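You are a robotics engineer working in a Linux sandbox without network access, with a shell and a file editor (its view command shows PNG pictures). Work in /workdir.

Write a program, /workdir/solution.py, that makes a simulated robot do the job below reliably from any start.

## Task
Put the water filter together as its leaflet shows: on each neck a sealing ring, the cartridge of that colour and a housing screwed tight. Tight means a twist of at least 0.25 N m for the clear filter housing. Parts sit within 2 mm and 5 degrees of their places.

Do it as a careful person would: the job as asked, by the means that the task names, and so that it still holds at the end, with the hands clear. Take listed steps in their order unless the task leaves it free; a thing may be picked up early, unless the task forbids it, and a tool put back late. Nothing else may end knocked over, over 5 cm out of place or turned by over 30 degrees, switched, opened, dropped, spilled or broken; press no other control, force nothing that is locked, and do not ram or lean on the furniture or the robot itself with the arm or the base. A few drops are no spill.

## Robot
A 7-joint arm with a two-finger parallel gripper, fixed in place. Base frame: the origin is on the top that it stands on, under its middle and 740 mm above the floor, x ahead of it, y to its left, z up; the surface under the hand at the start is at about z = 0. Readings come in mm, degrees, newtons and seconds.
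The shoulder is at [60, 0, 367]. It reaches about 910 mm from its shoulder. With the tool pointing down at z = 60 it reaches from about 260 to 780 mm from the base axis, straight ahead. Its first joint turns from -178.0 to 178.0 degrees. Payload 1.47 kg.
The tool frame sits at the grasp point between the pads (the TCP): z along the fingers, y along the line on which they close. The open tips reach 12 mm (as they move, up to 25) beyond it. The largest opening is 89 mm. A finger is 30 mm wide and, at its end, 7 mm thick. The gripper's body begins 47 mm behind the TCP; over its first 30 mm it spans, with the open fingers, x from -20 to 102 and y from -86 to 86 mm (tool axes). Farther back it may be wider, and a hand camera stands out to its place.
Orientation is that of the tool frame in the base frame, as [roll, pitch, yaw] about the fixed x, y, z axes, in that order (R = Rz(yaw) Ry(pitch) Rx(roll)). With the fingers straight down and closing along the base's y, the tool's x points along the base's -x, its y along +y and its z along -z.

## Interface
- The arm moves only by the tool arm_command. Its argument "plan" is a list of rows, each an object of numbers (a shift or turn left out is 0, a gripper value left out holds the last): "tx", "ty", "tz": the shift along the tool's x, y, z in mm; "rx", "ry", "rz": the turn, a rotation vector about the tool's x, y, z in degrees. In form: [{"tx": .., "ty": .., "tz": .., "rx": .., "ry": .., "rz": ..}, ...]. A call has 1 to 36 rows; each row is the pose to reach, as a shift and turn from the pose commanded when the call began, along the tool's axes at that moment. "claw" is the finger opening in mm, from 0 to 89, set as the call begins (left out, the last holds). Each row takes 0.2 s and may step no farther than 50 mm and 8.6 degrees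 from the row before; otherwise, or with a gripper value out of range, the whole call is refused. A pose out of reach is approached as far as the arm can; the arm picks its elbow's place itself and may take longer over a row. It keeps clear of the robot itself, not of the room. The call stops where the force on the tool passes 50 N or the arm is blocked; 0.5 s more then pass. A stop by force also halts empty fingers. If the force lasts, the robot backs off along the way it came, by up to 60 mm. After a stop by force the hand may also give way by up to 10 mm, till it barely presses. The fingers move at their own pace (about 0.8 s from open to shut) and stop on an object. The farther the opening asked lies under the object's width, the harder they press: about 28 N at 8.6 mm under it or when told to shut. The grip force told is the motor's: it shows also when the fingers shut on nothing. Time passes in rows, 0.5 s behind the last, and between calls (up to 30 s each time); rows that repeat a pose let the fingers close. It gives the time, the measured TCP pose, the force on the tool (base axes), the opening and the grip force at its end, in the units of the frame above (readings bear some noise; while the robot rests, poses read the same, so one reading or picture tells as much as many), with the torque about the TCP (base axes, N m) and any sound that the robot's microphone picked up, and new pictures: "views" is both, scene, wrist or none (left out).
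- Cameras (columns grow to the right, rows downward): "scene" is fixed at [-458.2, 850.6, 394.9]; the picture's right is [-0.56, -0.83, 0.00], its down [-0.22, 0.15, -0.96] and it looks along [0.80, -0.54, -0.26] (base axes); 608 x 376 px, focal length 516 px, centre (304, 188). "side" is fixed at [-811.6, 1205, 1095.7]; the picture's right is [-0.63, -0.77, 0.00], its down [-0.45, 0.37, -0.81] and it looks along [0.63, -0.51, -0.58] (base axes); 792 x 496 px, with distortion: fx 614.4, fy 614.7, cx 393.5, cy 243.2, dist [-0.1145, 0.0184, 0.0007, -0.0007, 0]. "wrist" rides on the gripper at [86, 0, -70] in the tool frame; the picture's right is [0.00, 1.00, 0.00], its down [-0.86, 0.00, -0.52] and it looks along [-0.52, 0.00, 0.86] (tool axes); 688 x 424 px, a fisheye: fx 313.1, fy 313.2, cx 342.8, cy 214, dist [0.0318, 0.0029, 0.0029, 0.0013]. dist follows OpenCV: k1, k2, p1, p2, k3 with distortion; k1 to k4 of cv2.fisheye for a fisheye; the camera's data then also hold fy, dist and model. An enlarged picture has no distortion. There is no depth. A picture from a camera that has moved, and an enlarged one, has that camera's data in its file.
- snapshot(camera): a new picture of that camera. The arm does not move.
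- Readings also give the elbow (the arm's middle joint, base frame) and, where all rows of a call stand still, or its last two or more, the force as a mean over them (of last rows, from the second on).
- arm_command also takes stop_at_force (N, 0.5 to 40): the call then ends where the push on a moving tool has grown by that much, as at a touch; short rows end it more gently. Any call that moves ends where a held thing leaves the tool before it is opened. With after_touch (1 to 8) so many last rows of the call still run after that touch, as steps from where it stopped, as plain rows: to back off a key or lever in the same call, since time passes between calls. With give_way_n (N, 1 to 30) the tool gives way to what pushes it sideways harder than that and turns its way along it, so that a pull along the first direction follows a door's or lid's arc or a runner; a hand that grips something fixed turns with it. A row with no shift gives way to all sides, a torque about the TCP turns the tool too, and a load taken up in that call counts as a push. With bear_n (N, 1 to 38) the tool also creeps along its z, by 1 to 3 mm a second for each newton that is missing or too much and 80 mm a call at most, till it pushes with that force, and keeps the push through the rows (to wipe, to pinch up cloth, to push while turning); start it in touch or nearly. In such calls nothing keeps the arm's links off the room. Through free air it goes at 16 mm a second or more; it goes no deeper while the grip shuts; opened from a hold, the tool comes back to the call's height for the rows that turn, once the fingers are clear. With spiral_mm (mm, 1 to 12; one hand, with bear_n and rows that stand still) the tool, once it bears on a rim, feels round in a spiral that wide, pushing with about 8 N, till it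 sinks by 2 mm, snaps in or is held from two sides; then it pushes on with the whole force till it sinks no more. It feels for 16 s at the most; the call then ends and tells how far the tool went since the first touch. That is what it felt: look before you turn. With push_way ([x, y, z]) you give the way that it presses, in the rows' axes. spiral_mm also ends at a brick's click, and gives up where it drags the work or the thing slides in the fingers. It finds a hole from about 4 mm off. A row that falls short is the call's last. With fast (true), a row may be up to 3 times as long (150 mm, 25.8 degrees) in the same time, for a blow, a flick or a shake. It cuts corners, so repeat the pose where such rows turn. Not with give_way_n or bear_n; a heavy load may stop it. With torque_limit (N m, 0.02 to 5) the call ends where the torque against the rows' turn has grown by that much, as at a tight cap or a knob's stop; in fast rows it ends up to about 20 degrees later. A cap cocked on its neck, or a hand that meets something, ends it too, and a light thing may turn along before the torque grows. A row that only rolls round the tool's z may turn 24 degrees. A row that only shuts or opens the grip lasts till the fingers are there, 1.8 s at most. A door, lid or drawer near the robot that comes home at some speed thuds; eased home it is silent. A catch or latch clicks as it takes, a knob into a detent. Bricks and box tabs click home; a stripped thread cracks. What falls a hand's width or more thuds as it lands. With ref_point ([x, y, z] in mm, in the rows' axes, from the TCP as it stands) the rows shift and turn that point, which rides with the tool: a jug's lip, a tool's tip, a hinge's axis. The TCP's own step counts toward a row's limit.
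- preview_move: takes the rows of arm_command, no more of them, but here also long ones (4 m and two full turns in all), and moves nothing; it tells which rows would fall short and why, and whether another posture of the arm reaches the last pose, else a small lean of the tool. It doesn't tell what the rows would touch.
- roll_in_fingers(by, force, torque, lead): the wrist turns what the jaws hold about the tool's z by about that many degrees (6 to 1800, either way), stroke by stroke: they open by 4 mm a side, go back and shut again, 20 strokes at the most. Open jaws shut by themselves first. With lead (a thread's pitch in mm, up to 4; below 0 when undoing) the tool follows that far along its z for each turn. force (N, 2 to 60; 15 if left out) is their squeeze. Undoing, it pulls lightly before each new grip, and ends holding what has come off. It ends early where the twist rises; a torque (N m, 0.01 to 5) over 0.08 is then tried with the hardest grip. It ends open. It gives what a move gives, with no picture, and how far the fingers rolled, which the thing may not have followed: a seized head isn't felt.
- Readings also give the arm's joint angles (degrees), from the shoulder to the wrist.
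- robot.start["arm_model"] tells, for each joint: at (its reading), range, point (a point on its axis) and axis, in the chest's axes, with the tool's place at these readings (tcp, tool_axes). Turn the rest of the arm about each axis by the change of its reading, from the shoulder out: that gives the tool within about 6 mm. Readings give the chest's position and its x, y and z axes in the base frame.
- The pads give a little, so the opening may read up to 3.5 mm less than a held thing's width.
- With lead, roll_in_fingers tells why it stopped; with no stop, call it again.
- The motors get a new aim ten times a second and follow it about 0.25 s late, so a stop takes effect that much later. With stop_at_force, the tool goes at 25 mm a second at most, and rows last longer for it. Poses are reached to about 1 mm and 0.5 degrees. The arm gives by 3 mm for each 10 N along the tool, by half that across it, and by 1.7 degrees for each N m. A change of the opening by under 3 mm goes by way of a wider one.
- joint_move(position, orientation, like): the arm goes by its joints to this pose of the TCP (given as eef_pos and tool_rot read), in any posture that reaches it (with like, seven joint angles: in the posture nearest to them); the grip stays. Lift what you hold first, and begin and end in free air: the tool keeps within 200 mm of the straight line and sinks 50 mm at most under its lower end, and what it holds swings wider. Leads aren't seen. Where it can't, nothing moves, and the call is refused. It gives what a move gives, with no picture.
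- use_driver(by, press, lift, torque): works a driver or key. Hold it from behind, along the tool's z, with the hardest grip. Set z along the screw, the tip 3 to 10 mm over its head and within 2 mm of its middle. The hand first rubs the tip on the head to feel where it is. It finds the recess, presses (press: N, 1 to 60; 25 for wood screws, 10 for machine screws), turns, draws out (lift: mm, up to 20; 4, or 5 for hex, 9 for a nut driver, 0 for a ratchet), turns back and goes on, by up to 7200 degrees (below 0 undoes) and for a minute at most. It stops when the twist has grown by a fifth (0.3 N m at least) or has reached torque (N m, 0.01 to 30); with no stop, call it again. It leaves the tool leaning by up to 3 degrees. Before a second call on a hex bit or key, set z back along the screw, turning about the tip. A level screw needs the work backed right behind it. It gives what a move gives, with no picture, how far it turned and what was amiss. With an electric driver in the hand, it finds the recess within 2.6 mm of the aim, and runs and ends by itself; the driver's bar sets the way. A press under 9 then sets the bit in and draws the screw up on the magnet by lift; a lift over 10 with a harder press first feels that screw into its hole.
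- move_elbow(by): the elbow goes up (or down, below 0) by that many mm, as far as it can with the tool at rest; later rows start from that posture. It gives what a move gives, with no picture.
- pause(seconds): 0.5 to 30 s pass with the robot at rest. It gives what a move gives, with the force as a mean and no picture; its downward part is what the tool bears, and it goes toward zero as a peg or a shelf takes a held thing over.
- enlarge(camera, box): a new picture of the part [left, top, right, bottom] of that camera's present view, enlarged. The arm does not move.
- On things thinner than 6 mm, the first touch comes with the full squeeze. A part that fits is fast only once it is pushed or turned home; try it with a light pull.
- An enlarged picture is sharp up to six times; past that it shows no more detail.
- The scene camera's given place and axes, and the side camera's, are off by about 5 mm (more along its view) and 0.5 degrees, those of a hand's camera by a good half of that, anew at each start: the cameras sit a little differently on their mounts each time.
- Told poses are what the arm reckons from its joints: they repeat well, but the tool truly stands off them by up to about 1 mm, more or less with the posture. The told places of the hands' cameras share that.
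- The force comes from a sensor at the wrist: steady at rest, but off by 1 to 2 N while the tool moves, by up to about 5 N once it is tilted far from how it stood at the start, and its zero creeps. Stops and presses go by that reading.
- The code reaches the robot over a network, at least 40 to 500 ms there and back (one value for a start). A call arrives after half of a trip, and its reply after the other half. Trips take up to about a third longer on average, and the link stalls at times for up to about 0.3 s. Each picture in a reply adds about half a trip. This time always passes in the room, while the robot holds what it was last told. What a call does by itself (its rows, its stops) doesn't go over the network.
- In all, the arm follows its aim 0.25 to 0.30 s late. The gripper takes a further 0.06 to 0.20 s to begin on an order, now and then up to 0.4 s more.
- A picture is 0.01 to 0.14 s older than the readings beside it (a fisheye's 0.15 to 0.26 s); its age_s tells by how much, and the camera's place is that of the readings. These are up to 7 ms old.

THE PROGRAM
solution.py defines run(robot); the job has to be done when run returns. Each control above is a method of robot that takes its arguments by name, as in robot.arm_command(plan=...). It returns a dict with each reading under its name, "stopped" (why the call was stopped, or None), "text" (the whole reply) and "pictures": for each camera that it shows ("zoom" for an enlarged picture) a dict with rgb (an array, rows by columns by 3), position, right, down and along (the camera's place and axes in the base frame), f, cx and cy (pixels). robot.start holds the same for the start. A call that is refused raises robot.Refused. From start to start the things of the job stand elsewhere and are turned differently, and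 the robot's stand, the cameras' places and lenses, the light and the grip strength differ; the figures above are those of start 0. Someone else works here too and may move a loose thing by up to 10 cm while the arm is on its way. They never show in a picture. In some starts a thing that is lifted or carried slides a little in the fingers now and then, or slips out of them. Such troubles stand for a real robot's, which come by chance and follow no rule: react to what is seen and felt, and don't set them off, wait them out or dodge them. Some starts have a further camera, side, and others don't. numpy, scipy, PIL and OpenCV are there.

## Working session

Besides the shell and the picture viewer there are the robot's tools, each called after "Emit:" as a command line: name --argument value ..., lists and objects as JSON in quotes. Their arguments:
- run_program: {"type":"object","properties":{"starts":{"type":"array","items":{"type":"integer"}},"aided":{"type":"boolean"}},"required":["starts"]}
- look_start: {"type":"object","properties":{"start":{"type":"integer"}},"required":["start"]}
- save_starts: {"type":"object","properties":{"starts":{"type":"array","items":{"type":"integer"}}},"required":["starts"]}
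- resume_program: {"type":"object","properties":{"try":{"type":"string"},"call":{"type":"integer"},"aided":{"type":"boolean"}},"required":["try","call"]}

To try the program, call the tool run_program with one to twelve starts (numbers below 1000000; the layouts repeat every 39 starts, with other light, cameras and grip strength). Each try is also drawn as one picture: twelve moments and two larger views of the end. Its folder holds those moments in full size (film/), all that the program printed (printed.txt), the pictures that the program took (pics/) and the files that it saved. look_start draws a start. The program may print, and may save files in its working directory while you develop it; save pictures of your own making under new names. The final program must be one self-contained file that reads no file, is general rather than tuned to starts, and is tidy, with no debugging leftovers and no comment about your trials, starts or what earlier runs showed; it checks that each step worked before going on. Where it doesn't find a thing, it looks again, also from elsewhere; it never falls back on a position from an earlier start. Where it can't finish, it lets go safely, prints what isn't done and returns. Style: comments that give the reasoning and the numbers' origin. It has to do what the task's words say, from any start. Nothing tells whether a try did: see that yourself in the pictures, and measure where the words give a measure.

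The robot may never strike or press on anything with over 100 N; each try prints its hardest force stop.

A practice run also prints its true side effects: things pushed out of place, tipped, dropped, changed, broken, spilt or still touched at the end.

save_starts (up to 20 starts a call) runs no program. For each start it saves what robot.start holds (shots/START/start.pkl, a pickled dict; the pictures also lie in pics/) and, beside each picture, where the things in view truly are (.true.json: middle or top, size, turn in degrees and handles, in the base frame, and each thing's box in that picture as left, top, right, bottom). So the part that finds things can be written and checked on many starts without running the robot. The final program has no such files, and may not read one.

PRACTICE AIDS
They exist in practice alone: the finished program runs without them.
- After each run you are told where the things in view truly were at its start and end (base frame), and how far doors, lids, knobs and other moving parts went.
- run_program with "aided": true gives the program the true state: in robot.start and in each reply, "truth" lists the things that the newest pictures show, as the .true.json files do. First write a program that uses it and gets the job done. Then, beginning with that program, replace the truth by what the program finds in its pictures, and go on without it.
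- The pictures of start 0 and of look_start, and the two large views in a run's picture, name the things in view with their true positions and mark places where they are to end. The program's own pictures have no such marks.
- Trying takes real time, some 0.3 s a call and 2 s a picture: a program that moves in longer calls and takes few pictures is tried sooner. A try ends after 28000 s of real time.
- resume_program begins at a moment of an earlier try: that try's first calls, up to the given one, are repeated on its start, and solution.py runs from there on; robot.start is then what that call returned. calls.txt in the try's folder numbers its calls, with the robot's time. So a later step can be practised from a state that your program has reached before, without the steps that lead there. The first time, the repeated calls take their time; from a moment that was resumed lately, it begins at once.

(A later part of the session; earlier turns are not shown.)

```bash
cd /workdir && ls && wc -l src/*.py && cat src/5_find.py
```

```text
__pycache__
_state.py
build.sh
cal0.npy
core.py
dev.py
dev_log.py
ds.py
e1.py
e10.py
e11.py
e2.py
e3.py
e4.py
e5.py
e6.py
e7.py
e8.py
e9.py
ed.py
fit1.py
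head.py
m.png
m1.png
m_cart.png
m_housing.png
m_ring.png
meas.py
meas2.py
mont.py
o1.txt
o13.txt
o2.txt
o5.txt
off
p1.txt
p2.txt
pics
probe.py
prof.out
res.py
resume.sh
runs
shots
show.py
solution.py
src
src_018
src_026
src_032
src_034
src_037
src_038
start0
t_base.py
t_board.py
t_bore.py
t_col.py
t_col2.py
t_dbg.py
t_dim.py
t_find.py
t_h.py
t_ik.py
t_man.py
t_man2.py
t_map.py
t_mast.py
t_mount.py
t_nap.py
t_nap2.py
t_ov.py
t_part.py
t_plan.py
t_plate.py
t_plate2.py
t_post.py
t_ref.py
t_slip.py
t_sv.py
t_v.py
t_x.py
tab.py
x_collect.py
x_jm.py
x_look.py
x_model.py
x_null.py
x_roll.py
x_set.py
x_stop.py
   180 src/1_common.py
   290 src/2_arm.py
   103 src/3_room.py
   113 src/4_sight.py
   272 src/5_find.py
   247 src/6_measure.py
   246 src/7_pilot.py
   344 src/8_hand.py
   359 src/9_job.py
  2154 total


# ---------------------------------------------------------------- finding things by their colours

def greenness(rgb):
    r, g, b = np.moveaxis(cv2.GaussianBlur(rgb.astype(np.float32), (0, 0), 1.0) + 2, -1, 0)
    # In the dark the grain alone gives any hue.
    return (ramp(np.minimum(g / r, g / b), 1.06, 1.14) * ramp(g, 40, 60)).astype(np.float32)


def find_board(views, guess=None):
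    """Lays the green of all pictures on the board's plane and fits the board's rectangle to it."""
    cell = 5.0
    steps = np.arange(-1000, 1000, cell)
    points = np.c_[grid(steps, steps), np.full(len(steps) ** 2, BOARD_TOP)]
    green, bare = np.zeros(len(points), np.float32), np.zeros(len(points), np.float32)
    for view in views:
        pixels = view.pixels(points)
        r, _, b = np.moveaxis(view.rgb.astype(np.float32) + 2, -1, 0)
        green += view.sample(greenness(view.rgb), pixels)
        # Bare wood tells where the board is not; anything else may be hiding it.
        bare += view.sample(ramp(r / b, 1.7, 2.0), pixels)
    evidence = ((green - bare) / np.maximum(green + bare, 1)).reshape(len(steps), -1)
    inside = np.c_[grid(*(np.linspace(-h + 3, h - 3, int(h / 4)) for h in BOARD_HALF)), np.zeros(92 * 37)]

    def misfit(x):
        cells = (Pose.flat(*x)(inside)[:, :2] - steps[0]) / cell
        return -map_coordinates(evidence, cells.T, order=1).mean()

    if guess is None:
        count, labels, stats, _ = cv2.connectedComponentsWithStats(
            cv2.morphologyEx((evidence > 0.4).astype(np.uint8), cv2.MORPH_CLOSE, np.ones((9, 9), np.uint8)))
        if count < 2:
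            return None
        middle = np.argwhere(labels == 1 + stats[1:, cv2.CC_STAT_AREA].argmax()).mean(0) * cell + steps[0]
        starts = sorted((np.r_[middle, yaw] for yaw in range(0, 180, 10)), key=misfit)[:3]
    else:
        starts = [np.r_[guess.p[:2], guess.yaw]]
    best = min((minimize(misfit, x, method="Nelder-Mead",
                         options={"initial_simplex": x + np.vstack([np.zeros(3), np.diag([50, 50, 8])]),
                                  "xatol": 0.3, "fatol": 1e-4}) for x in starts), key=lambda result: result.fun)
    if best.fun > -0.2:
        return None
    board = Pose.flat(*best.x)
    return board if board.local(AXIS)[1] < 0 else Pose.flat(*best.x + (0, 0, 180))


def white_balance(views, board):
    """Gains that bring the board to its green in white light, which leaves grey things grey."""
    points = board(grid(np.linspace(-350, 350, 30), np.linspace(-130, 130, 12), [BOARD_TOP]))
    greens = [view.sample(view.rgb, view.pixels(points))[view.sample(greenness(view.rgb), view.pixels(points)) > 0.8]
              for view in views]
    return np.array([100.0, 130.0, 109.0]) / np.median(np.vstack(greens), 0)


def silhouette(eyes, radius, low, high, count):
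    """The outline of a cylinder on the z axis as seen from each eye: points and their tangents."""
    facing = np.arctan2(eyes[:, 1:2], eyes[:, :1])
    grazing = np.arccos(np.minimum(radius / np.hypot(eyes[:, :1], eyes[:, 1:2]), 1))
    shares = (np.arange(count) + 0.5) / count * 2 - 1
    angles, heights = [], []
    for z, outward in ((low, -1), (high, 1)):
        # An end that faces the eye adds its far edge, the other end its near edge.
        angles.append(facing + np.where((eyes[:, 2:] - z) * outward > 0, np.pi + shares * (np.pi - grazing), shares * grazing))
        heights.append(np.full(count, z))
    along = max(1, int(count * (high - low) / (3 * radius)))
    for side in (-1, 1):
        angles.append(facing + side * grazing + np.zeros(along))
        heights.append(low + (high - low) * (np.arange(along) + 0.5) / along)
    cos, sin = np.cos(np.hstack(angles)), np.sin(np.hstack(angles))
    tangents = np.dstack([-sin, cos, 0 * cos])
    tangents[:, 2 * count:] = UP
    return np.dstack([radius * cos, radius * sin, np.hstack(heights) + 0 * cos]), tangents


def part_pattern(kind, eyes):
    """Groups of points of a part's frame, each with a weight: above 0 in its colour, below 0 beside it."""
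    radius, length = SIZE[kind]
    if kind == "ring":
        return [(circle(20) * 24, 1.0), (circle(14) * 32, -0.6), (circle(8) * 15, -0.4)]
    if kind == "housing":
        mouth = -length / 2
        collar = np.vstack([circle(12) * 23.5 + UP * (mouth + z) for z in (4, 13)])
        return [(collar, 0.75), (circle(3) * 3 + UP * (length / 2 - 2), 0.2),
                (silhouette(eyes, radius - 8, mouth + 30, length / 2 - 10, 4)[0], 0.5),
                (silhouette(eyes, radius + 5, mouth - 5, length / 2 + 3, 6)[0], -0.6),
                (silhouette(eyes, radius + 5, mouth - 5, COLLAR[2] + 4, 8)[0], -0.6)]
    return [(silhouette(eyes, radius - 4, 4 - length / 2, length / 2 - 4, 6)[0], 1.0),
            (silhouette(eyes, radius + 4, -4 - length / 2, length / 2 + 4, 6)[0], -0.8)]


def base_pattern(_):
    deck = grid(np.linspace(-120, 150, 19), (-26, 30), [DECK])
    beside = np.vstack([grid(np.linspace(-120, 150, 10), (BODY_LOW[1] - 30, BODY_HIGH[1] + 30), [DECK]),
                        grid((BODY_LOW[0] - 25, BODY_HIGH[0] + 25), (-35, -15, 5, 25), [DECK])])
    labels = np.vstack([grid(x + np.linspace(-16, 16, 5), LABEL_Y + np.array([-3, 3]), [DECK]) for x in NECK_X])
    between = grid((-120, -50, -35, 35, 50, 120, 135, 150), (LABEL_Y, 0), [DECK])
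    necks = np.vstack([circle(8) * NECK_OUTER + (x, 0, RIM - 3) for x in NECK_X])
    return [(deck, 0.5), (between, 0.5), (beside, -0.5), (labels, -0.3), (necks, -0.2)]


def leaflet_face(across, up):
    """Points of the leaflet's face, at mm across it and at shares of its height."""
    x, share = grid(across, up).T
    return np.c_[x, share * LEAFLET_RUN, share * LEAFLET_HEIGHT]


def leaflet_pattern(_):
    across, up = np.linspace(-1, 1, 15) * (LEAFLET_HALF - 5), np.linspace(0.3, 0.9, 8)
    inside = np.vstack([leaflet_face(across, [0.02]), leaflet_face(across[[0, -1]], up)])
    beside = np.vstack([leaflet_face(across, [0.0]) - (0, 8, 0), leaflet_face(across[[0, -1]] * 1.05, up)])
    return [(leaflet_face(across, up), 0.4), (inside, 0.6), (beside, -0.6)]


class Evidence:
    """How much of one colour several pictures show at given points."""

    def __init__(self, views, colour, masks=None, blur=0.0):
        self.views = views
        masks = masks or [view.free for view in views]
        self.maps = [np.dstack([view.likeness[colour] * mask, mask]).astype(np.float32) for view, mask in zip(views, masks)]
        if blur:
            self.maps = [cv2.GaussianBlur(image, (0, 0), blur) for image in self.maps]

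    def share(self, points, widen):
        """The share of the pictures that show the colour within `widen` pixels of each point."""
        kernel = cv2.getStructuringElement(cv2.MORPH_ELLIPSE, (2 * widen + 1,) * 2)
        total = sum(view.sample(cv2.dilate(image, kernel), view.pixels(points)) for view, image in zip(self.views, self.maps))
        return total[..., 0] / (total[..., 1] + 0.7)

    def match(self, pattern, places, turns):
        """How well the pattern fits at each of many poses: near 1 at best, near 0 on anything even."""
        totals = 0
        for view, image in zip(self.views, self.maps):
            groups = pattern(np.einsum("nij,ni->nj", turns, view.pose.p - places))
            totals = totals + np.array([view.sample(image, view.pixels(points @ turns.transpose(0, 2, 1) + places[:, None])).mean(1)
                                        for points, _ in groups])
        return np.array([weight for _, weight in groups]) @ (totals[..., 0] / (totals[..., 1] + 0.2))

    def search(self, pattern, start, shift, angle, rounds=7, count=300):
        """The best pose near `start` and its match, by random trials that close in on the best so far."""
        random = np.random.default_rng(0)
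        places, turns, matches = start.p[None], start.rot[None], np.array([-9.0])
        for step in range(rounds):
            size = 0.6 ** step
            parents = random.integers(len(places), size=count * (3 if step == 0 else 1))
            moved = places[parents] + random.normal(size=(len(parents), 3)) * shift * size
            turned = Rotation.from_rotvec(random.normal(size=(len(parents), 3)) * angle * size, degrees=True).as_matrix() @ turns[parents]
            places, turns = np.vstack([places, moved]), np.vstack([turns, turned])
            matches = np.r_[matches, self.match(pattern, moved, turned)]
            best = np.argsort(-matches)[:max(3, 20 - 3 * step)]
            places, turns, matches = places[best], turns[best], matches[best]
        return Pose(places[0], turns[0]), matches[0]


def table_points(board, step, heights):
    return board(grid(*(np.arange(-h, h, step) for h in TABLE_HALF), heights))


def find_base(views, board):
    evidence = Evidence(views, "deck", blur=1.5)
    points = table_points(board, 6.0, [DECK])
    points = points[(evidence.share(points, 1) > 0.55) & (board.local(points)[:, 0] > -450)]
    if len(points) < 100:
        return None
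    middle = np.median(points, 0)
    along = bearing(np.linalg.svd(points - middle, full_matrices=False)[2][0])
    tries = [evidence.search(base_pattern, Pose.flat(*middle[:2], along + flip), (18, 18, 0), (0, 0, 6)) for flip in (0, 180)]
    base, match = max(tries, key=lambda found: found[1])
    return base if match > 0.45 else None


def find_leaflet(views, board):
    """The leaflet stands behind the board and faces it; the pose is at the middle of its lower edge."""
    start = board @ Pose((0, BOARD_HALF[1] + 40, 0))
    leaflet, match = Evidence(views, "white", blur=1.5).search(leaflet_pattern, start, (70, 70, 0), (0, 0, 5), rounds=9)
    return leaflet if match > 0.45 else None


def find_napkin(views, board):
    """The checked napkin is red and white close together; gives its middle and its radius."""
    points = table_points(board, 8.0, [12.0])
    share = np.minimum(*(Evidence(views, colour).share(points, 6) for colour in ("ring", "white")))
    points = points[(share > 0.55) & (np.abs(board.local(points)[:, :2]) > BOARD_HALF - 10).any(1)]
    if len(points) < 60:
        return None
    middle = np.median(points, 0)
    reach = np.linalg.norm(points - middle, axis=1)
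    return middle * (1, 1, 0), float(np.percentile(reach[reach < 160], 97))


def open_mask(view, room):
    """Leaves out what has the parts' colours: walls, the plate, the leaflet, the napkin, necks and labels."""
    mask = view.free.copy()
    if view.model:
        pixels = grid(np.arange(view.size[1]), np.arange(view.size[0]))[:, ::-1]
        mask *= (np.abs(room.board.local(view.on_level(pixels, 0))[:, :2]) < TABLE_HALF).all(1).reshape(mask.shape)
    view.paint(mask, grid(*(np.linspace(low - 8, high + 8, 6) for low, high in zip(PLATE_LOW, PLATE_HIGH))))
    if room.leaflet is not None:
        across = np.linspace(-1, 1, 12) * (LEAFLET_HALF + 4)
        view.paint(mask, room.leaflet(grid(across, (0, LEAFLET_DEPTH), [0])))
        for low in np.arange(0, 1, 0.25):
            view.paint(mask, room.leaflet(leaflet_face(across, [low, low + 0.26])))
    if room.napkin is not None:
        view.paint(mask, room.napkin[0] + circle(16) * room.napkin[1] * 0.7)
    for x in NECK_X:
        view.paint(mask, room.base(circle(12) * NECK_OUTER + (x, 0, RIM - 3)))
        view.paint(mask, room.base(grid(x + LABEL_HALF[0] * np.array([-1, 1]), LABEL_Y + LABEL_HALF[1] * np.array([-1, 1]), [DECK])))
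    return mask


def find_parts(views, masks, room, kind, wanted):
    """Up to `wanted` parts of a kind, in any pose, the clearest first."""
    evidence = Evidence(views, kind, masks, blur=1.0)
    points = table_points(room.board, 8.0, np.arange(6.0, 80, 12))
    points = points[(room.support_distance(points) > 0) & (room.fixture_distance(points) > 0)]
    shares = evidence.share(points, 4)
    points, shares = points[shares > 0.45], shares[shares > 0.45]
    found = []
    for _ in range(wanted + 6):
        if len(points) == 0 or sum(match > 0.6 for _, match in found) >= wanted:
            break
        # Among equally good points, the middle of the biggest cluster is the likeliest part.
        top = np.argsort(-shares)[:400]
        crowd = (np.linalg.norm(points[top, None] - points[top], axis=2) < 30).sum(1)
        seed = points[top[np.argmax(shares[top] * np.minimum(crowd, 40))]]
        pose, match = search_part(evidence, room, kind, seed)
        if abs(room.support_distance(Part(kind, pose).outline_points()).min()) > 14:
            match = 0.0
        if match > 0.35 and all(np.linalg.norm(pose.p - other.pose.p) > 25 for other, _ in found):
            found.append((Part(kind, pose), match))
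        keep = (np.linalg.norm(points - seed, axis=1) > 30) & (part_distance(points, Part(kind, pose)) > (25 if match > 0.35 else 0))
        points, shares = points[keep], shares[keep]
    if room.napkin is not None and sum(match > 0.6 for _, match in found) < wanted:
        part, match = search_napkin(views, room, kind)
        if match > 0.55:
            found = [(part, match)] + [item for item in found if np.linalg.norm(item[0].pose.p - part.pose.p) > 25]
    return sorted(found, key=lambda item: -item[1])[:wanted]


def search_napkin(views, room, kind):
    """The best match for a part that may have fallen on the napkin. The checks have the parts' colours, so all of it is searched."""
    middle, radius = room.napkin
    evidence = Evidence(sorted(views, key=lambda view: np.linalg.norm(view.pixels(middle) - view.centre))[:4], kind, blur=1.0)
    seeds = grid(*[np.arange(-radius, radius, 35)] * 2, [15])
    pose, match = max((search_part(evidence, room, kind, middle + seed) for seed in seeds if np.hypot(*seed[:2]) < radius), key=lambda item: item[1])
    return Part(kind, pose), match


def search_part(evidence, room, kind, seed):
    """The best pose of a part near a point of its colour: standing, lying or anything between."""
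    radius, length = SIZE[kind]
    # The colour of a housing is at its collar, so its pose is searched about that.
    anchor = UP * (-43.0 if kind == "housing" else 0.0)

    def pattern(eyes):
        return [(points - anchor, weight) for points, weight in part_pattern(kind, eyes + anchor)]

    floor = room.floor(seed)[0]
    standing = Pose(np.r_[seed[:2], floor + length / 2] + anchor)
    lying = Pose.along(np.r_[seed[:2], floor + radius], heading(0))
    tries = [evidence.search(pattern, standing, (16, 16, 4), 0.0, rounds=4, count=80),
             evidence.search(pattern, lying, (14, 14, 2), (0, 0, 120), rounds=5, count=150)]
    if kind == "housing":
        other_way = Pose(tries[1][0].p, turn(UP * 180) @ tries[1][0].rot)
        tries.append(evidence.search(pattern, other_way, (3, 3, 1), (0, 0, 8), rounds=3, count=60))
    pose, match = max(tries, key=lambda found: found[1])
    tries = [evidence.search(pattern, pose, 3.0, 4.0, rounds=4, count=80)]
    if match < 0.6:
        tries.append(evidence.search(pattern, Pose(seed), 14.0, 70.0, rounds=8, count=200))
    pose, match = max(tries, key=lambda found: found[1])
    return Pose.along(pose(-anchor), pose.z), match
```

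```bash
cd /workdir && cat src/9_job.py
```

```text
# ---------------------------------------------------------------- the job

# Places of the board's frame to look at: the board and the table round it, then the table's outskirts.
NEAR_SPOTS = ((-380, -130), (-380, 130), (-130, 100), (-130, -100), (120, -30), (150, 130), (370, 100), (370, -100))
FAR_SPOTS = ((480, 220), (480, -220), (250, -270), (0, -270), (-250, -270), (-500, -220), (-500, 220), (-20, 0))
# The task asks for 0.25 N m; a third more covers the wrist sensor's error.
TIGHT = 0.33
# A housing seats after three turns; it is given five at most.
MOST_TURNING = 1800
ATTEMPTS = 8


def roll_and_leave(pose, angle):
    """The path of a roll about the tool's z, and of drawing back from there."""
    path = [pose @ Pose(rot=turn(UP * part)) for part in range(10, angle + 1, 10)]
    return path + plunge(path[-1], -STAND_OFF)


class Job(Hand):
    """Finds the kit and fits its parts in the leaflet's order, checking each."""

    def __init__(self, robot):
        super().__init__(robot)
        self.labels = None
        self.surveyed = False
        # How many attempts have failed since a part was last fitted.
        self.failures = 0

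    def missing(self, kind):
        return (1 if kind in COLOURS else 3) - sum(stack.count(kind) for stack in self.room.stacks)

    def find_table(self):
        """Finds the board, by which the table and the walls are known, turning the camera about if need be."""
        views = [View(picture) for picture in self.robot.start["pictures"].values()]
        self.room.board = find_board(views)
        self.go(raised(self.aim, LEAFLET_HEIGHT + 55))
        for twist in (-120, -40, 40, 120):
            if self.room.board is None:
                self.follow(sweep(self.aim, Pose(self.aim.p, tool_down(bearing(self.aim.p - AXIS) + twist)), 30.0))
                views.append(self.snapshot())
                self.room.board = find_board(views)
        if self.room.board is None:
            raise Trouble("the parts board is not to be seen")

    def look_round(self, spots):
        targets = [self.room.board((x, y, 0)) for x, y in spots]
        if flat_distance(targets[-1], self.pose.p) < flat_distance(targets[0], self.pose.p):
            targets.reverse()
        views = []
        for target in targets:
            if self.face(target, 410, bearing(target - AXIS), (20, 5, -10, -25)):
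                # Open fingers hide the least.
                self.open_to(89.0)
                views.append(self.snapshot())
        if not views:
            raise Trouble("the arm finds no way to look round")
        return views

    def find_fixtures(self, views):
        room = self.room
        room.board = find_board(views, room.board) or room.board
        self.gain = white_balance(views, room.board)
        for view in views:
            view.gain = self.gain
        room.leaflet = find_leaflet(views, room.board) or room.leaflet
        room.napkin = find_napkin(views, room.board) or room.napkin
        base = find_base(views, room.board)
        if room.leaflet is None or (base or room.base) is None:
            raise Trouble("the filter base or the leaflet is not to be seen")
        # Close-ups tell the base's place far better, as long as it has stayed there.
        if base is not None and (room.base is None or flat_distance(base.p, room.base.p) > 10 or abs(wrap(base.yaw - room.base.yaw)) > 6):
            room.base = base.shifted(UP * (0.0 if room.base is None else room.base.p[2]))

    def neck_area(self, indices):
        return np.vstack([self.room.base(grid(NECK_X[index] + np.array([-25, 25]), (-48, 25), (DECK, RIM))) for index in indices])

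    def base_views(self):
        middle = self.room.neck(1, 50)
        sides = bearing(middle - AXIS) + np.array([-110, 0, 110])
        if lean_and_twist(self.pose)[1] > 0:
            sides = sides[::-1]
        level = min(map(len, self.room.stacks))
        area = np.vstack([self.neck_area(range(3))] + [self.room.neck(index, (RIM, 120, 150)[level]) for index in range(3)])
        return [self.close_up(area) for side in sides if self.face(middle, 215 + 35 * level, side)]

    def measure_base(self):
        """Finds the base's place anew, and gives the pictures."""
        views = self.base_views()
        base, quality = fit_base(views, self.room.base, self.room.parts())
        if quality < GOOD_FIT - 0.1:
            raise Trouble("the filter base could not be measured")
        self.room.base = base
        return views

    def calibrate(self):
        """Measures the base and, by turning the hand over it, the camera's true mount; reads the labels."""
        views = self.base_views()
        mount, base, quality = fit_mount(views, self.room.base) if len(views) > 1 else (None, None, 0.0)
        if quality < GOOD_FIT:
            self.room.base = None
            raise Trouble("the filter base could not be measured")
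        self.mount, self.room.base = mount, base
        for view in views:
            view.correct(mount)
        self.labels = read_labels(views, base)

    def find_loose_parts(self, views):
        """Lists the parts that are not fitted yet; True if all were seen clearly."""
        room = self.room
        room.unknown_height, room.loose = -np.inf, []
        for view in views:
            view.correct(self.mount)
        masks = [open_mask(view, room) for view in views]
        fitted, complete = room.parts(), True
        for kind in filter(self.missing, SIZE):
            found = [(part, match) for part, match in find_parts(views, masks, room, kind, 1 if kind in COLOURS else 3)
                     if all(other.kind != kind or np.linalg.norm(other.pose.p - part.pose.p) > 20 for other in fitted)]
            found = found[:self.missing(kind)]
            room.loose += [part for part, _ in found]
            complete &= sum(match > 0.55 for _, match in found) == self.missing(kind)
        return complete

    def survey(self, thorough):
        """Looks over the whole table and finds everything anew."""
        room = self.room
        if room.board is None:
            self.find_table()
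        room.unknown_height, room.loose = max(room.unknown_height, OVER_PARTS), []
        views = self.look_round(NEAR_SPOTS + (FAR_SPOTS if thorough else ()))
        self.find_fixtures(views)
        room.unknown_height = OVER_PARTS
        if self.labels is None:
            self.calibrate()
        else:
            with suppress(Trouble):
                self.measure_base()
        if not self.find_loose_parts(views) and not thorough:
            room.unknown_height = OVER_PARTS
            self.find_loose_parts(views + self.look_round(FAR_SPOTS))
        self.surveyed = True

    def over_neck(self, index, bottom, rot):
        return self.carrying(self.room.neck(index, bottom + self.held.length / 2), UP, rot)

    def way_down(self, above):
        """The path from a pose over a neck to a little under where the held part is let go, and of drawing back from there."""
        bottom = self.room.base.local(above(self.held.end(-1)))[2]
        last = above.shifted(UP * ((RIM if self.held.kind == "ring" else SEAT[self.held.kind]) - bottom - 4))
        return straight(above, last, 10.0) + plunge(last, -STAND_OFF)

    def gap_at_neck(self, index, rot):
        """The opened hand's room where it lets go of the held part."""
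        kind = self.held.kind
        pose = self.over_neck(index, RIM if kind == "ring" else SEAT[kind], rot)
        return self.room.clearance(placed(hand_balls(CLEAR_WIDTH[kind]), pose), over_support=15.0)

    def carry_to(self, index, bottom, unlike=None):
        """Brings the held part over a neck, if possible with the camera on the labels' side, but not toward the bearing `unlike`."""
        sides = self.room.base.yaw - 90 + np.array(sorted(range(-165, 181, 15), key=abs))
        turns = [tool_down(side) for side in sides if unlike is None or abs(wrap(side - unlike)) > 40]
        goals = (self.over_neck(index, bottom, rot) for rot in turns if self.gap_at_neck(index, rot) > 8)
        if self.travel(goals, self.way_down, 8) is None:
            raise Trouble("there is no way to the neck")

    def align(self, index, bottom):
        """Lines the held part up with the neck. Both are measured in one picture, so the camera's errors cancel."""
        room = self.room
        for _ in range(4):
            nearby = [other for other in range(3) if abs(other - index) < 2]
            view = self.close_up(np.vstack([self.neck_area(nearby), self.held.moved(self.pose).outline_points()]))
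            self.measure_held(view)
            if abs(angle_in_hand(self.held)) > 15:
                raise Trouble("the %s has turned in the fingers" % name_of(self.held.kind))
            base, quality = fit_base([view], room.base, room.parts() + [self.held.moved(self.pose)])
            if quality < GOOD_FIT - 0.1:
                raise Trouble("the filter base is not where it was")
            room.base = base
            goal = self.over_neck(index, bottom, self.aim.rot)
            near = np.linalg.norm(goal.p - self.pose.p) < 6
            # The hand leans as much as the part has turned in it; where it has no room for that, it comes from another side.
            if self.gap_at_neck(index, goal.rot) < 0 or not self.try_rows(straight(self.aim, goal, 15.0), self.way_down(goal)):
                self.carry_to(index, bottom, self.aim.yaw)
            elif near:
                return
        raise Trouble("the %s does not stay put in the fingers" % name_of(self.held.kind))

    def held_bottom(self):
        return self.room.base.local(self.pose(self.held.end(-1)))[2]

    def lower(self, index, deepest, force):
        """Lowers the held part onto the neck. A ring has only 0.7 mm of play: it comes down anew if the joints stick off the middle."""
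        rot = self.aim.rot
        self.feel(self.over_neck(index, deepest, rot), force)
        for _ in range(2):
            if self.held.kind == "ring" and flat_distance(self.pose(self.held.pose.p), self.room.neck(index)) > 0.5:
                self.go(self.over_neck(index, RIM + 8, rot))
                self.feel(self.over_neck(index, deepest, rot), force)

    def place(self, index):
        """Puts the held part on a neck and lets go of it."""
        kind = self.held.kind
        # A housing has to pass over its cartridge.
        hover = DECK + SIZE["white"][1] + 14 if kind == "housing" else RIM + 20
        self.carry_to(index, hover)
        # A ring is let go at the rim, where the inner finger lands, and drops round the neck.
        # A cartridge sticks 9 mm short of home, and a housing rests on the thread 6 mm short.
        deepest, highest = {"ring": (RIM - 4, RIM + 4), "housing": (SEAT[kind], RIM - 3)}.get(kind, (SEAT[kind], RIM - 5))
        for again in (False, True):
            self.align(index, hover)
            self.lower(index, deepest, 3.0 if kind == "ring" else 5.0)
            if again and kind != "ring" and highest < self.held_bottom() < RIM + 2:
                self.push_down(9.0, spiral_mm=3.0)
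            if self.held_bottom() < highest:
                if kind in COLOURS:
                    self.push_down(15.0)
                return self.release()
            self.rejoin()
            self.go(self.aim.shifted(UP * (hover - self.held_bottom())), 12.0)
        raise Trouble("the %s does not go onto its neck" % name_of(kind))

    def come_over(self, part, index, height, sides, then=lambda pose: []):
        """Brings the empty hand over a part on its neck, the camera toward the first bearing of `sides` that leaves room.

        Gives the pose at `height` to go down to; the path `then(pose)` from there is clear too.
        """
        def work(above):
            return plunge(above) + then(above.shifted(-UP * STAND_OFF))

        balls = hand_balls(self.opening)
        goals = (Pose(self.room.neck(index, height + STAND_OFF), tool_down(side)) for side in sides)
        above = self.travel((goal for goal in goals if all(
            self.room.clearance(placed(balls, pose), but=part, over_support=10.0) > 4 for pose in work(goal))), work, 12)
        if above is None:
            raise Trouble("something is in the hand's way at the neck")
        return above.shifted(-UP * STAND_OFF)

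    def press_home(self, part, index):
        """Presses a cartridge down by its top, or a ring that hangs askew by its high side, the neck between the fingers."""
        # The push itself covers a ring's last 6 mm, so the arm need not be at ease that low.
        opening, force, short = (46.0, 10.0, 6.0) if part.kind == "ring" else (0.0, 20.0, 0.5)
        self.open_to(opening)
        across = bearing(part.pose.z) + 90
        sides = sorted(across + np.arange(0, 360, 15), key=lambda side: abs(heading(side - across)[1]))
        self.feel(self.come_over(part, index, SEAT[part.kind] + part.length + tip_depth(opening) + short, sides), 4.0)
        self.push_down(force)
        self.withdraw()

    def screw_tight(self, part, index):
        """Turns a housing till it is tight, by the tube just under its dome."""
        # The hand is wound back between short strokes, so that it keeps to the room that was checked.
        # Near the robot the whole wrist swings along and drags the base, so they are shorter still there.
        stroke = 180 if flat_distance(part.pose.p, AXIS) > 260 else 60
        # A stroke has to end before the last joint reads 120, so it begins with the hand twisted back by some 75 degrees.
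        sides = bearing(part.pose.p - AXIS) + np.array(sorted(range(-150, 151, 15), key=lambda twist: abs(twist - 80)))
        grip = None
        for _ in range(MOST_TURNING // stroke):
            if grip is None:
                self.open_to(CLEAR_WIDTH["housing"])
                grip = self.come_over(part, index, SEAT["housing"] + part.length - 9, sides, lambda pose: roll_and_leave(pose, stroke))
                if self.feel(grip, 5.0):
                    raise Trouble("the fingers met something on the way to the housing")
            self.take_reply(self.robot.roll_in_fingers(by=stroke, force=20, torque=TIGHT, lead=PITCH))
            if self.reply["stopped"]:
                break
            self.rejoin()
            back = straight(self.aim, Pose(np.r_[grip.p[:2], self.aim.p[2]], grip.rot), 10.0)
            # The elbow wanders a little with each stroke; if it has gone too far, the hand comes anew.
            if self.can_pass(self.kinematics.track(back + roll_and_leave(back[-1], stroke), self.joints)):
                self.follow(back)
            else:
                self.withdraw()
                grip = None
        stopped = self.reply["stopped"] or "it keeps turning"
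        self.withdraw()
        if "torque asked for" not in stopped:
            raise Trouble("the housing did not come tight: " + stopped)

    def sits_home(self, part, index):
        """Looks at a part on its neck. The task allows 2 mm and 5 degrees; a little is kept for the measuring."""
        def look(views):
            home = self.room.seated(part.kind, index)
            seen, quality = fit_part(views, home, self.room.parts(part) + self.room.necks(), (0.5, 0.5, 5, 3, 3, 3))
            return quality > GOOD_FIT and np.linalg.norm(seen.pose.p - home.pose.p) < 1.6 and seen.tilt < 4, quality

        sits, quality = look([self.close_up(self.room.seated(part.kind, index).outline_points())])
        # The base is loose. If the picture is unclear, or screwing may have dragged the base, it is measured anew.
        if not sits and (quality < GOOD_FIT or part.kind == "housing"):
            sits, _ = look(self.measure_base())
        return sits

    def is_on_neck(self, part, index):
        """Whether a part is far enough down on a neck to be pressed or screwed home; so low, it can't be far off the middle."""
        lower_end = self.room.base.local(part.end(-1)) - (NECK_X[index], 0, 0)
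        return np.hypot(*lower_end[:2]) < 10 and lower_end[2] < RIM - 2 and part.tilt < (30 if part.kind == "ring" else 8)

    def left_at(self, kind, index):
        return any(part.kind == kind and flat_distance(part.pose.p, self.room.neck(index)) < 30 for part in self.room.loose)

    def fit(self, kind, index):
        """Fits the nearest part of a kind on a neck; after two failures it takes another one."""
        room = self.room
        parts = sorted((part for part in room.loose if part.kind == kind), key=lambda part: flat_distance(part.pose.p, room.neck(index)))
        if not parts:
            raise Trouble("the %s is not to be seen" % name_of(kind))
        part = parts[0 if self.left_at(kind, index) else self.failures // 2 % len(parts)]
        for _ in range(2):
            self.examine(part)
            if not self.is_on_neck(part, index):
                self.fetch(part)
                part = self.place(index)
            elif kind != "housing":
                self.press_home(part, index)
            if kind == "housing":
                self.screw_tight(part, index)
            if self.sits_home(part, index):
                room.loose.remove(part)
                room.stacks[index].append(kind)
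                return
        raise Trouble("the %s does not sit home" % name_of(kind))

    def next_step(self):
        """The kind and the neck that are due: the leaflet has all rings first, then the cartridges, then the housings."""
        room = self.room
        level = min(map(len, room.stacks))
        steps = [(("ring", self.labels[index], "housing")[level], index) for index, stack in enumerate(room.stacks) if len(stack) == level]
        # A part that has been left at a neck is seen to first. After two failures another neck has its turn, which may make room.
        steps.sort(key=lambda step: not self.left_at(*step))
        return steps[self.failures // 2 % len(steps)]

    def assemble(self):
        while min(map(len, self.room.stacks)) < 3 and self.failures < ATTEMPTS:
            try:
                if not self.surveyed:
                    self.survey(thorough=self.failures > 1)
                self.fit(*self.next_step())
                self.failures = 0
            # The last three are what a fit to a hopeless picture raises.
            except (Trouble, self.robot.Refused, ValueError, IndexError, cv2.error) as trouble:
                print("Looking again, because", trouble)
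                self.failures, self.surveyed = self.failures + 1, False
                self.let_go()

    def finish(self):
        """Takes the hand well clear and tells what is not done."""
        with suppress(Trouble, self.robot.Refused):
            self.go(raised(self.aim, 300.0))
        for index, stack in enumerate(self.room.stacks):
            for name in ("ring", "cartridge", "housing")[len(stack):]:
                print("Not done: the %s of neck %d from the inlet" % (name, index + 1))
        if min(map(len, self.room.stacks)) == 3:
            print("The filter is put together.")


def run(robot):
    job = Job(robot)
    job.assemble()
    job.finish()
```

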